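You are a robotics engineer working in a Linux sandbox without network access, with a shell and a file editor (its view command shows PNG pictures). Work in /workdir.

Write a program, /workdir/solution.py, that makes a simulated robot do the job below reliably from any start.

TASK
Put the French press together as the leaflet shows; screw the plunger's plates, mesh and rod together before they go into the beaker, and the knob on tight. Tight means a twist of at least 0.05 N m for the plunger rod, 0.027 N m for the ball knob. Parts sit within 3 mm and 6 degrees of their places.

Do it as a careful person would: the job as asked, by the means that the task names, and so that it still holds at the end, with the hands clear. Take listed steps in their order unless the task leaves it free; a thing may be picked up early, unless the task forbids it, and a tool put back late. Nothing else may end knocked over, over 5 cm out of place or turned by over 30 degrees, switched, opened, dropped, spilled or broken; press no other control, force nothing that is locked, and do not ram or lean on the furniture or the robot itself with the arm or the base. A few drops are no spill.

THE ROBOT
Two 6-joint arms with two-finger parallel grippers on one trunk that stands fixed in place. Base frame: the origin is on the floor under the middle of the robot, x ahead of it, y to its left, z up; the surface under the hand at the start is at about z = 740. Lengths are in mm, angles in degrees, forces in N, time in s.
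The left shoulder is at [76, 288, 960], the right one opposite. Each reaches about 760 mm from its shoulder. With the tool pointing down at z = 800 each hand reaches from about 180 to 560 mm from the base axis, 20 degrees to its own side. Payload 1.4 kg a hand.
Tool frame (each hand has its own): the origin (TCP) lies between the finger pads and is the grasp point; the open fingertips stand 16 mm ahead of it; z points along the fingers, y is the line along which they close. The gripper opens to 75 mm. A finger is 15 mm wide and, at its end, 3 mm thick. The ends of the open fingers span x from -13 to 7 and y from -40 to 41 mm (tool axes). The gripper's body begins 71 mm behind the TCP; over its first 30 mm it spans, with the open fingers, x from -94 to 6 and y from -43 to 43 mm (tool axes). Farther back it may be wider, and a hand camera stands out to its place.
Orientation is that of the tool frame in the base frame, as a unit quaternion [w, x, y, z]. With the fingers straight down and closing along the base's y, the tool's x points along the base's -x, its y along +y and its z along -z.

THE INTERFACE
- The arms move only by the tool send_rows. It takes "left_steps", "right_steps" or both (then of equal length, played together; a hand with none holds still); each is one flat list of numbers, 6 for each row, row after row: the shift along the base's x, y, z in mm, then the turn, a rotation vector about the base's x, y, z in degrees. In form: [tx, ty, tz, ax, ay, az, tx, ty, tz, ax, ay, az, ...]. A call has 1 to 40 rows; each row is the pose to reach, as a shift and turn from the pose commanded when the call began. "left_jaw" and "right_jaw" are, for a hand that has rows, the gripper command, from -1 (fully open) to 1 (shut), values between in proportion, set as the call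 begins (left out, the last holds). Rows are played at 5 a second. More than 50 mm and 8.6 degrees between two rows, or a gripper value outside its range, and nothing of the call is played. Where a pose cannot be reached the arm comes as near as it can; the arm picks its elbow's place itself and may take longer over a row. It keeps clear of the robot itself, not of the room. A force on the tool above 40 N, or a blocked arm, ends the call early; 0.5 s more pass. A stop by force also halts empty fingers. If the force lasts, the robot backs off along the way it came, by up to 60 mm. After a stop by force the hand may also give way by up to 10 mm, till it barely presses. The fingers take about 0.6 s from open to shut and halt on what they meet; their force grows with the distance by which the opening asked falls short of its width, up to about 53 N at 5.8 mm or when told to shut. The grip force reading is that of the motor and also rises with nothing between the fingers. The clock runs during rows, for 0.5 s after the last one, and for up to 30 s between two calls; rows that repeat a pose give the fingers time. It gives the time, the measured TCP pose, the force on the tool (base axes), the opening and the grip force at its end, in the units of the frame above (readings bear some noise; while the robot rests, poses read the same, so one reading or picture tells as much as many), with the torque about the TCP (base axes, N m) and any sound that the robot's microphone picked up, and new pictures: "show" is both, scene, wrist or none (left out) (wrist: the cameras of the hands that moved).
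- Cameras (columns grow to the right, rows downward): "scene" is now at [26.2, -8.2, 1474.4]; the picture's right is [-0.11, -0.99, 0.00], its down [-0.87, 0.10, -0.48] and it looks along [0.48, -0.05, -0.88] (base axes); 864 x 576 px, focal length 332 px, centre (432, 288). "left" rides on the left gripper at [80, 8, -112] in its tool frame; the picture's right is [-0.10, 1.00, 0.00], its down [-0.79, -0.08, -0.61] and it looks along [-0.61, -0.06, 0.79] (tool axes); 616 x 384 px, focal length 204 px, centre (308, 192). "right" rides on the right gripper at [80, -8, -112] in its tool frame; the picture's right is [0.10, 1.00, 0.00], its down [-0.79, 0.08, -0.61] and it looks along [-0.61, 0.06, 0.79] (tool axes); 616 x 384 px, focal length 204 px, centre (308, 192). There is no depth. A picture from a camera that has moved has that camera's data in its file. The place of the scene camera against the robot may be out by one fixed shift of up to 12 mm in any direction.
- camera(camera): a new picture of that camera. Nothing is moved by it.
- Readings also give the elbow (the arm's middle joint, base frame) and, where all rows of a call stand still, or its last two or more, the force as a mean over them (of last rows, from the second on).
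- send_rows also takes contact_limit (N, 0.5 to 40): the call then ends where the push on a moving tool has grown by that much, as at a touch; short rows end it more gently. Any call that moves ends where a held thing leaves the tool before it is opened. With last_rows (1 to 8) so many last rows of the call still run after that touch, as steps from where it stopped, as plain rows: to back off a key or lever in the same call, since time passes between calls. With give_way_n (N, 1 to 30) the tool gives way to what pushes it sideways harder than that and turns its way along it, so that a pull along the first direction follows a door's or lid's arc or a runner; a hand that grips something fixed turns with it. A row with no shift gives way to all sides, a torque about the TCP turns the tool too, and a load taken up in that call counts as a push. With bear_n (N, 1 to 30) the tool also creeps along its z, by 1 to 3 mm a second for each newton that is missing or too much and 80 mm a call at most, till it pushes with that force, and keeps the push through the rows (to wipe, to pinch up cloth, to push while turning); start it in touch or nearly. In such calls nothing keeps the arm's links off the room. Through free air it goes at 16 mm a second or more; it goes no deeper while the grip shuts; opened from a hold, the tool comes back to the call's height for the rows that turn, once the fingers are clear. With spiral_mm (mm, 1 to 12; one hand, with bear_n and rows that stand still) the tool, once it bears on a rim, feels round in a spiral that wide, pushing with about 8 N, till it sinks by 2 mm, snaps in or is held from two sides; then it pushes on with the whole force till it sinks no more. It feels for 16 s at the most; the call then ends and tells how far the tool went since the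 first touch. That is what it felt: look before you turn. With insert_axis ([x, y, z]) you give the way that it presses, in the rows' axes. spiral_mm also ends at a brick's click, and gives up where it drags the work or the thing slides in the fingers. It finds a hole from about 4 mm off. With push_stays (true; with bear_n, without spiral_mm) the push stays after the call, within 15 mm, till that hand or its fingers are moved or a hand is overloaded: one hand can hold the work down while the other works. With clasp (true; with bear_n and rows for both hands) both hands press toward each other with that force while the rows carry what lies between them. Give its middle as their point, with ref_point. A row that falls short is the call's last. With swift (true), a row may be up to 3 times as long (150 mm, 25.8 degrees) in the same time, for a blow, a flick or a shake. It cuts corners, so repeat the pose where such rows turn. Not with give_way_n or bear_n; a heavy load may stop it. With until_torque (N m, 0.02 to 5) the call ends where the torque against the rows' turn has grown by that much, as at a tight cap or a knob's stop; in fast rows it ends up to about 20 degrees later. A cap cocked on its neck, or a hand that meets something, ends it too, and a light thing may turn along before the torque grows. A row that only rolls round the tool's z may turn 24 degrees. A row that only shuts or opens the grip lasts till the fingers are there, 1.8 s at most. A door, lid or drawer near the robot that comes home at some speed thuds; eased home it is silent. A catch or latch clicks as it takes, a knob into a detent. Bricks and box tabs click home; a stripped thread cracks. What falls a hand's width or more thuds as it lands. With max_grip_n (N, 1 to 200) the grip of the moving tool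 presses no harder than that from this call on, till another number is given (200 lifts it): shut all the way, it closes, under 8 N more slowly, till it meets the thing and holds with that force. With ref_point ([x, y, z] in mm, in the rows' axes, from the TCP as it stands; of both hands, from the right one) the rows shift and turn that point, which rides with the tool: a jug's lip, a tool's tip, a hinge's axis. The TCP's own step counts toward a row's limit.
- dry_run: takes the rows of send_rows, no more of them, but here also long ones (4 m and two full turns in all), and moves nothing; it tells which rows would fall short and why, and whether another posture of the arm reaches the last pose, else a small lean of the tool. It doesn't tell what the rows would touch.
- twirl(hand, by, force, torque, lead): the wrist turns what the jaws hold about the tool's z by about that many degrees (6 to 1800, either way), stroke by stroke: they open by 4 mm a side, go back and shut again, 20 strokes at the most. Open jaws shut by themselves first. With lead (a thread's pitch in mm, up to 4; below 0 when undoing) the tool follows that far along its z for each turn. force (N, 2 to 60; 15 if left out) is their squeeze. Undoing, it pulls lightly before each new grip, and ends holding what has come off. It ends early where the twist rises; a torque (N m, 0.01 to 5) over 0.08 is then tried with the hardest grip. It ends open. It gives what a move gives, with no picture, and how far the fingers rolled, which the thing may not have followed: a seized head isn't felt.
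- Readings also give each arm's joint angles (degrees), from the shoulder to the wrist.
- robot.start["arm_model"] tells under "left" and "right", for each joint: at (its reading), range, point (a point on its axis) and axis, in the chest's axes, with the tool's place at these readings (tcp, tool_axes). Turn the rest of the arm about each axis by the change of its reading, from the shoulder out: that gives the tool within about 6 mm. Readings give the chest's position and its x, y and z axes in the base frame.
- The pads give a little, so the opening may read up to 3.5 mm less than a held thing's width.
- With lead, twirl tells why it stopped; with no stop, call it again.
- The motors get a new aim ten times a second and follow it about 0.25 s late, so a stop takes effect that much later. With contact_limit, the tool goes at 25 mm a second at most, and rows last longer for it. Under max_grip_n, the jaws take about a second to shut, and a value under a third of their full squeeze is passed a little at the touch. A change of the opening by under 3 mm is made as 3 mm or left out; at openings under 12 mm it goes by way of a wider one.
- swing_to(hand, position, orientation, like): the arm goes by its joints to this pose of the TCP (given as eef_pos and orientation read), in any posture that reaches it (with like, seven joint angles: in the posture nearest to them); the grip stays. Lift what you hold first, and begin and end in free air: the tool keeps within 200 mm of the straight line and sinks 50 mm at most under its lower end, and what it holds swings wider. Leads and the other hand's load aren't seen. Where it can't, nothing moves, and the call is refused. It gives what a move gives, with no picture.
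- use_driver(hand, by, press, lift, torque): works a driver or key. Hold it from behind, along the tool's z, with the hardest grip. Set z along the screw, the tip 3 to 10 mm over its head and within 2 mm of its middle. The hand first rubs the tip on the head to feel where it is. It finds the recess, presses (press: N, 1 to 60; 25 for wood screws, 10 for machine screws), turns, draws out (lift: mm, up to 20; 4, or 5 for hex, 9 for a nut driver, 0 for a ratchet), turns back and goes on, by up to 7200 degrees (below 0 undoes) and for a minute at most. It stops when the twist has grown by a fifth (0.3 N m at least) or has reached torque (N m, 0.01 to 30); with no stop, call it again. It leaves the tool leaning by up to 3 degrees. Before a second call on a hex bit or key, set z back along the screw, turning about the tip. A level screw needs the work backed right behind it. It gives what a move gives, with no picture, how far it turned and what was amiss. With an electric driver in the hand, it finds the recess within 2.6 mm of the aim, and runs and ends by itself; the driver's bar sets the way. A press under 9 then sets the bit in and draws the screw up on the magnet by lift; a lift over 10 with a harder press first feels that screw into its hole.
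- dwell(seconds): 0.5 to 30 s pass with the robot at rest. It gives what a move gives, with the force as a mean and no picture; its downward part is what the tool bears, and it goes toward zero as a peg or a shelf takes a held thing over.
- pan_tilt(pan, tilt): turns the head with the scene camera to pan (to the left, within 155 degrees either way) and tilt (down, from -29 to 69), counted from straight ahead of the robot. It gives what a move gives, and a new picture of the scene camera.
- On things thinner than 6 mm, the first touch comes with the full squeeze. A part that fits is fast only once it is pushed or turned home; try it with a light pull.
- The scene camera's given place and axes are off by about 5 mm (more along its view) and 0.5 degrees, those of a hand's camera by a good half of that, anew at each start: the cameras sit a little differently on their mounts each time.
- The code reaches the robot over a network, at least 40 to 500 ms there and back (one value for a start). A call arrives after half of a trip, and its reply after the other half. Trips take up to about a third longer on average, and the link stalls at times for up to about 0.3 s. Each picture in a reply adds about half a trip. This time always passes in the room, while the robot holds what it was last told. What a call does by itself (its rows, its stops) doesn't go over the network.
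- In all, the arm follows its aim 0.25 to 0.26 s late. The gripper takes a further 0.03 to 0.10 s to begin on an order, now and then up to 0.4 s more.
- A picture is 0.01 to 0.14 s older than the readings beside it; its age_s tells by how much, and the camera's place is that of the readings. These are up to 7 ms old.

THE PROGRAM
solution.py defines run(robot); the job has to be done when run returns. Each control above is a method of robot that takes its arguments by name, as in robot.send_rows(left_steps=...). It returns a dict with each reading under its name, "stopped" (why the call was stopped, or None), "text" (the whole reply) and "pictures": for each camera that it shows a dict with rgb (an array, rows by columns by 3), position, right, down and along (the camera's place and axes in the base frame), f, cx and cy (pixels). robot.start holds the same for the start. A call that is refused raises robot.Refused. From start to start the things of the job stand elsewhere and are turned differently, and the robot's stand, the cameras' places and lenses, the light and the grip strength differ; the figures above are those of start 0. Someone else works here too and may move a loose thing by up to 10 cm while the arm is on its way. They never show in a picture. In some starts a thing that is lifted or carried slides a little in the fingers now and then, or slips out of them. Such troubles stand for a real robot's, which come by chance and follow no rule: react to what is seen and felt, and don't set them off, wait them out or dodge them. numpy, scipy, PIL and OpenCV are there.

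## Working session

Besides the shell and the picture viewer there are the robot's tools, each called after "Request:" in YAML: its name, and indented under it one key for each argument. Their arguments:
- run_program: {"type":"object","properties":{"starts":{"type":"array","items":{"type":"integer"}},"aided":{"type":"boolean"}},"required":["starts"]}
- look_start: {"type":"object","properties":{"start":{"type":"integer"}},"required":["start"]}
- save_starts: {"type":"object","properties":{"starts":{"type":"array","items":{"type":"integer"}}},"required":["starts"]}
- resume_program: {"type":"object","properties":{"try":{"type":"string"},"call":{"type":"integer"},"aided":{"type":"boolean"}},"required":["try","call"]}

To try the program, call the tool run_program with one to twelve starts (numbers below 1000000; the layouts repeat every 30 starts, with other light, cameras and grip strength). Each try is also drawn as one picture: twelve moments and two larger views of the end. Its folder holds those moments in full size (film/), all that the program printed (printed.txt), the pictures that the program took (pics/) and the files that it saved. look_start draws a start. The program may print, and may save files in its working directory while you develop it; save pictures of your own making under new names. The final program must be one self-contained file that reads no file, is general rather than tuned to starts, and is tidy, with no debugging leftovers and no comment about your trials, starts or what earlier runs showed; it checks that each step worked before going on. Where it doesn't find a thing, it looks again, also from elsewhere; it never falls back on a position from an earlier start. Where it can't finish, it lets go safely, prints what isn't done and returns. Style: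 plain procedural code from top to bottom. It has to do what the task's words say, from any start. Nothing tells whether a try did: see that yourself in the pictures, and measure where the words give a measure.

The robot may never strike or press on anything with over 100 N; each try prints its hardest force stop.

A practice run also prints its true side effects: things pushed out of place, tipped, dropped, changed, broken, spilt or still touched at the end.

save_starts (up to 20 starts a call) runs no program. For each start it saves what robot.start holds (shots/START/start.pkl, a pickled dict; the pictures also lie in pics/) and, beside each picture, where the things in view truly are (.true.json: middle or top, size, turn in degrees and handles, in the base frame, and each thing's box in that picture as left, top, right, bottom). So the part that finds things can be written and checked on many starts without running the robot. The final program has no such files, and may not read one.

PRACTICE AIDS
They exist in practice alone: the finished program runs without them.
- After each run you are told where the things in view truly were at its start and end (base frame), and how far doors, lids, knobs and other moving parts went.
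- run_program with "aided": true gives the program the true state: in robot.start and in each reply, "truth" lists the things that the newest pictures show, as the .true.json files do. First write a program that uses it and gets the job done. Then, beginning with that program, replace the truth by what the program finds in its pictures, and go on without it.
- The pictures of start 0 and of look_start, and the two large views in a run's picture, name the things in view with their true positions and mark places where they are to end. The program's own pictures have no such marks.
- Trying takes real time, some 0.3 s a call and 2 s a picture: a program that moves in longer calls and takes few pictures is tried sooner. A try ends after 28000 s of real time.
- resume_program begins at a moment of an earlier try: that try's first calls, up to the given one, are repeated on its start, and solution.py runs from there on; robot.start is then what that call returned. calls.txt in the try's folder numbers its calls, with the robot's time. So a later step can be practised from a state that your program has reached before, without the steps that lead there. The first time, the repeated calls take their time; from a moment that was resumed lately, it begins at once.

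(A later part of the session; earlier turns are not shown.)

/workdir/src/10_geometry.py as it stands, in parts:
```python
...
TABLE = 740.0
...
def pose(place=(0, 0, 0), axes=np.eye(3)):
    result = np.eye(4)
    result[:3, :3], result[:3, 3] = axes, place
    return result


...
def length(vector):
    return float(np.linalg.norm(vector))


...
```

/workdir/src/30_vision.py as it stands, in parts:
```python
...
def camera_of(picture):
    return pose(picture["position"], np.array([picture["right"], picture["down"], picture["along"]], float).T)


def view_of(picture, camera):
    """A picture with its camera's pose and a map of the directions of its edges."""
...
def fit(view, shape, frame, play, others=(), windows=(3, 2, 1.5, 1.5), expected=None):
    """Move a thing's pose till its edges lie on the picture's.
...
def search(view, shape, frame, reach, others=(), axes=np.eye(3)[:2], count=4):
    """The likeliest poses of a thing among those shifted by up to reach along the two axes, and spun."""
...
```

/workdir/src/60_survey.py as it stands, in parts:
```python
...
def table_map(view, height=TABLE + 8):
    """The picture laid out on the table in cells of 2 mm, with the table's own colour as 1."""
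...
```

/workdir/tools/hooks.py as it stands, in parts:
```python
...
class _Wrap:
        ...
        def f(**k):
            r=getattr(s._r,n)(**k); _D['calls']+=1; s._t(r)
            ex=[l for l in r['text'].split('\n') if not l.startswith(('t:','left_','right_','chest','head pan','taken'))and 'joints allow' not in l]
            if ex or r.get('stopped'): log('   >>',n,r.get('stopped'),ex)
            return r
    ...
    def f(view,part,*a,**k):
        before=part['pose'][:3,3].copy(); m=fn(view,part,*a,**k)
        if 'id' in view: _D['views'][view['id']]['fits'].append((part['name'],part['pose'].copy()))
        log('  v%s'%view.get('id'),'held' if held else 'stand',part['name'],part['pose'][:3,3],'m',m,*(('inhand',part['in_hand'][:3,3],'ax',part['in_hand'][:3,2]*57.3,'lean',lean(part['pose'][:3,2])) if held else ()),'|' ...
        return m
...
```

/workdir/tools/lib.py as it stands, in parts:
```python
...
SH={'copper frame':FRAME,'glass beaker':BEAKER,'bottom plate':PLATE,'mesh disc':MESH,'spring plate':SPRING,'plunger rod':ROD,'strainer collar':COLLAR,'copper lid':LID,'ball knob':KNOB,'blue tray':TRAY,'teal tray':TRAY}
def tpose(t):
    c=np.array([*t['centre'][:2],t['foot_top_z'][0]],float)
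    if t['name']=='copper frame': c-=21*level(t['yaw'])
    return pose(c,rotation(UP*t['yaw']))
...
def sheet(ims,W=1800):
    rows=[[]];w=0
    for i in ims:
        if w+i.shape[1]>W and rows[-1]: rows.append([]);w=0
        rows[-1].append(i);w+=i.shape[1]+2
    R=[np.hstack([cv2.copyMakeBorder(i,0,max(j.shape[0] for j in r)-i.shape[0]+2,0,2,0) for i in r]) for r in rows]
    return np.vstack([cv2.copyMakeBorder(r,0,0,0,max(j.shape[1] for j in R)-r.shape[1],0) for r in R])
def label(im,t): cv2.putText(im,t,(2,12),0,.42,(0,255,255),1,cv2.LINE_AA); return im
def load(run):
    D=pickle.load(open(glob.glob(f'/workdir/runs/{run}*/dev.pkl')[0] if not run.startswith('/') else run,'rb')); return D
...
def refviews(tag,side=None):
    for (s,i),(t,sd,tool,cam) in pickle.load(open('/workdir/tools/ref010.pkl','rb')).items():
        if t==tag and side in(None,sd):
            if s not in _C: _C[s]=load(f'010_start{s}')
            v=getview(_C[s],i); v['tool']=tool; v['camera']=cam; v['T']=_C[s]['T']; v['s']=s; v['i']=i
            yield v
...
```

View /workdir/view/a.png

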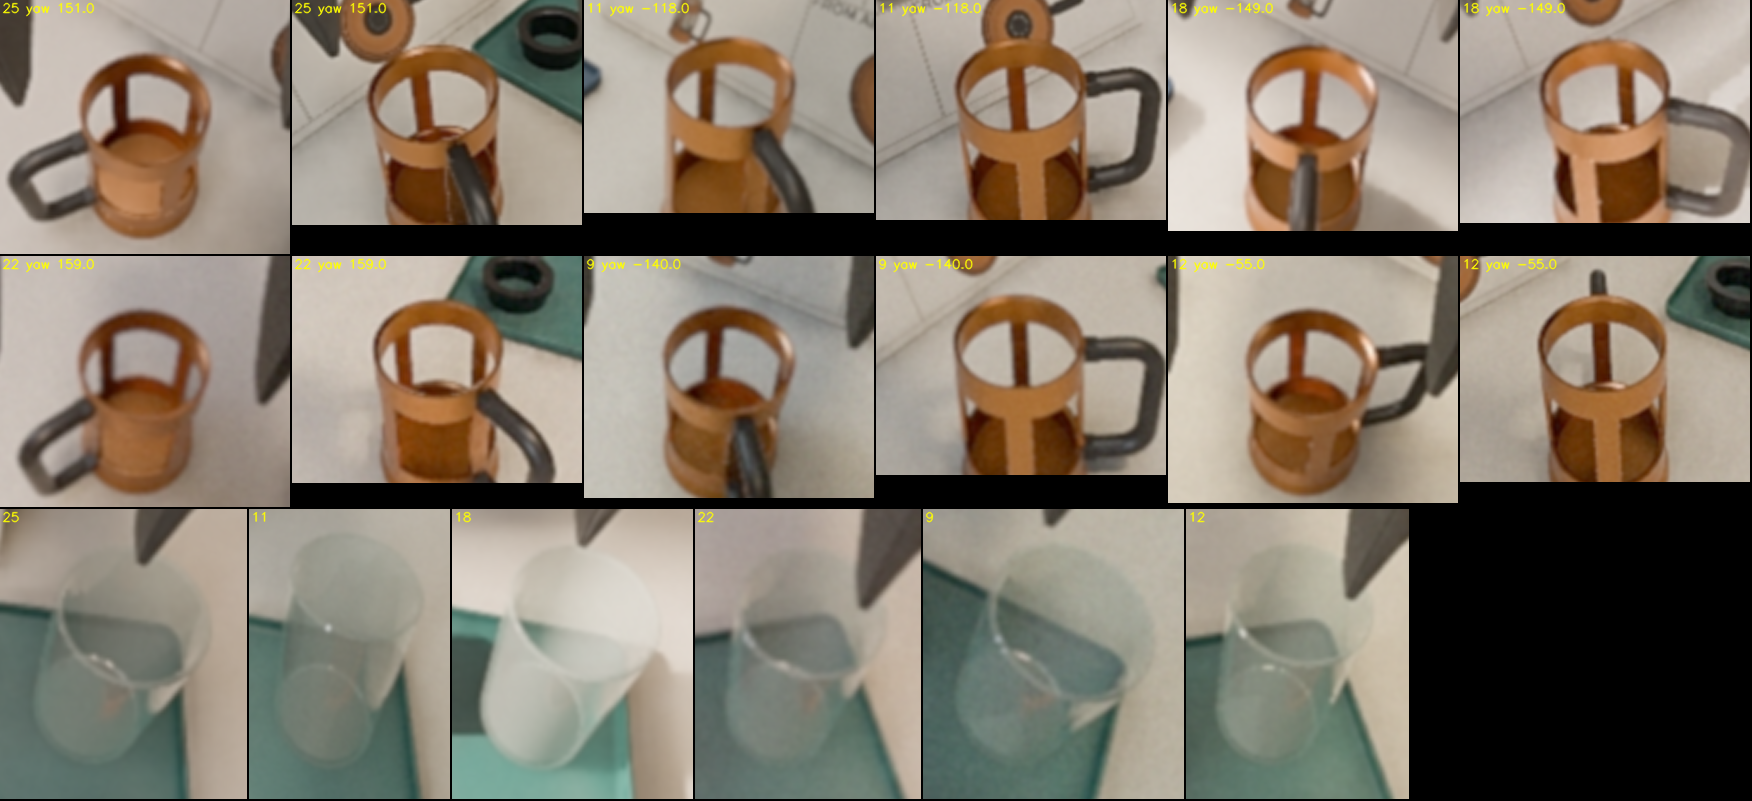

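```bash
cd /workdir && cat > /tmp/a.py <<'E'
exec(open('/workdir/tools/lib.py').read())
import time,json
for s in (0,11,16,28,4,22):
    T={t['name']:t for f in glob.glob(f'shots/{s}/pics/*.true.json') for t in json.load(open(f))['things']}
    print(s,T.get('leaflet'),T['copper frame']['centre'])
PL=[20,20,1,.05,.05,5]
for tag in ('near','far'):
  for side,names,tr in (('left',['bottom plate','mesh disc','spring plate','plunger rod'],'blue tray'),('right',['glass beaker','strainer collar','copper lid','ball knob'],'teal tray')):
    seen=set()
    for v in refviews(tag,side):
        if v['s'] in seen: continue
        seen.add(v['s']); out=[]
        for n in names:
            t0=time.time(); tp=tpose(v['T'][n]); c=pose([*v['T'][tr]['centre'][:2],tp[2,3]])
            F=[fit(v,SH[n],k,PL) for k in search(v,SH[n],c,100,count=8)]
            good=[f for f in F if length((f[0]-tp)[:2,3])<5]; bad=[f for f in F if length((f[0]-tp)[:2,3])>12]
            g=max([f[1] for f in good],default=0); b=max(bad,key=lambda f:f[1],default=(tp,0,0))
            near=min(names,key=lambda m:length((tpose(v['T'][m])-b[0])[:2,3]))
            out.append(f"{n.split()[0][:4]+n.split()[1][:2]} {g:.2f}/{b[1]:.2f}({near.split()[0][:4] if length((tpose(v['T'][near])-b[0])[:2,3])<15 else '-'},{b[2]})")
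        print(tag,v['s'],' | '.join(out),f'{time.time()-t0:.1f}s')
E
python3 /tmp/a.py
```

```text
0 None [453.0, -30.0, 789.0]
11 None [606.0, -9.0, 789.0]
16 None [568.0, 74.0, 789.0]
28 None [578.0, -28.0, 789.0]
4 None [570.0, 16.0, 789.0]
22 None [384.0, -141.0, 789.0]
near 25 bottpl 0.93/0.00(bott,0) | meshdi 0.84/0.88(spri,39) | spripl 0.96/0.44(bott,120) | plunro 0.72/0.31(-,108) 0.4s
near 11 bottpl 0.91/0.00(bott,0) | meshdi 0.85/0.91(bott,46) | spripl 0.90/0.40(bott,120) | plunro 0.62/0.63(plun,100) 0.4s
near 18 bottpl 0.91/0.00(bott,0) | meshdi 0.73/0.88(bott,46) | spripl 0.78/0.41(bott,120) | plunro 0.74/0.61(-,99) 0.3s
near 22 bottpl 0.95/0.00(bott,0) | meshdi 0.00/0.94(bott,45) | spripl 0.86/0.42(bott,120) | plunro 0.65/0.57(-,91) 0.3s
near 9 bottpl 0.75/0.00(bott,0) | meshdi 0.00/0.93(bott,46) | spripl 0.71/0.38(bott,120) | plunro 0.59/0.51(-,103) 0.3s
near 12 bottpl 0.96/0.00(bott,0) | meshdi 0.85/0.87(spri,40) | spripl 0.86/0.38(bott,121) | plunro 0.69/0.60(plun,99) 0.3s
near 25 glasbe 0.70/0.27(copp,163) | straco 0.75/0.29(copp,123) | coppli 0.78/0.64(stra,66) | ballkn 0.93/0.43(-,27) 0.2s
near 11 glasbe 0.41/0.24(copp,164) | straco 0.63/0.18(copp,127) | coppli 0.75/0.52(stra,72) | ballkn 0.89/0.38(-,28) 0.1s
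near 18 glasbe 0.60/0.34(copp,167) | straco 0.62/0.00(stra,0) | coppli 0.75/0.51(stra,71) | ballkn 0.86/0.44(-,28) 0.2s
near 22 glasbe 0.43/0.28(stra,152) | straco 0.58/0.40(copp,97) | coppli 0.66/0.50(stra,68) | ballkn 0.83/0.38(copp,28) 0.2s
near 9 glasbe 0.41/0.26(copp,207) | straco 0.50/0.34(copp,131) | coppli 0.73/0.49(stra,71) | ballkn 0.83/0.50(-,29) 0.2s
near 12 glasbe 0.57/0.24(copp,126) | straco 0.66/0.40(copp,103) | coppli 0.72/0.42(stra,67) | ballkn 0.78/0.51(copp,28) 0.2s
far 25 bottpl 1.00/0.66(mesh,103) | meshdi 0.99/0.86(bott,34) | spripl 0.93/0.00(spri,0) | plunro 0.80/0.59(-,130) 0.5s
far 11 bottpl 0.00/0.50(spri,104) | meshdi 0.97/0.50(spri,50) | spripl 0.93/0.00(spri,0) | plunro 0.80/0.50(-,69) 0.5s
far 18 bottpl 0.82/0.50(mesh,106) | meshdi 0.81/0.99(bott,18) | spripl 0.83/0.39(bott,49) | plunro 0.65/0.41(plun,123) 0.4s
far 22 bottpl 0.99/0.50(mesh,102) | meshdi 0.96/0.81(bott,39) | spripl 0.92/0.25(bott,122) | plunro 0.81/0.84(-,98) 0.6s
far 9 bottpl 0.00/0.54(spri,102) | meshdi 0.86/0.60(spri,48) | spripl 0.84/0.00(spri,0) | plunro 0.63/0.00(plun,0) 0.4s
far 12 bottpl 0.00/0.55(spri,104) | meshdi 0.96/0.58(spri,49) | spripl 0.86/0.00(spri,0) | plunro 0.65/0.30(-,125) 0.4s
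far 25 glasbe 0.66/0.39(copp,198) | straco 0.83/0.00(stra,0) | coppli 0.95/0.55(stra,78) | ballkn 0.84/0.44(stra,28) 0.2s
far 11 glasbe 0.44/0.00(glas,0) | straco 0.67/0.00(stra,0) | coppli 0.00/0.45(stra,84) | ballkn 0.00/0.39(stra,29) 0.2s
far 18 glasbe 0.54/0.00(glas,0) | straco 0.74/0.00(stra,0) | coppli 0.90/0.48(stra,82) | ballkn 0.84/0.39(-,17) 0.2s
far 22 glasbe 0.46/0.28(copp,226) | straco 0.61/0.36(copp,133) | coppli 0.91/0.40(stra,82) | ballkn 0.82/0.56(copp,27) 0.2s
far 9 glasbe 0.36/0.30(copp,95) | straco 0.66/0.26(stra,133) | coppli 0.74/0.41(stra,82) | ballkn 0.80/0.42(copp,11) 0.2s
far 12 glasbe 0.54/0.20(copp,251) | straco 0.72/0.34(copp,133) | coppli 0.97/0.48(stra,82) | ballkn 0.77/0.44(copp,27) 0.2s
```

```bash
cd /workdir && cat > /tmp/a.py <<'E'
exec(open('/workdir/tools/lib.py').read())
import json
ims=[]
for s in range(30):
    st=pickle.load(open(f'shots/{s}/start.pkl','rb')); p=st['pictures']['scene']; v=view_of(p,camera_of(p))
    T={t['name']:t for f in glob.glob(f'shots/{s}/pics/*.true.json') for t in json.load(open(f))['things']}
    pl,c,seen=table_map(v,TABLE)
    im=np.ascontiguousarray((np.clip(c*.8,0,1)**.8*255).astype(np.uint8)[::-1,::-1,::-1])
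    im=cv2.resize(im,None,fx=.58,fy=.58,interpolation=cv2.INTER_AREA)
    ims.append(label(im,str(s)))
cv2.imwrite('view/a.png',sheet(ims,1800))
E
python3 /tmp/a.py
```

```text
(no output)
```

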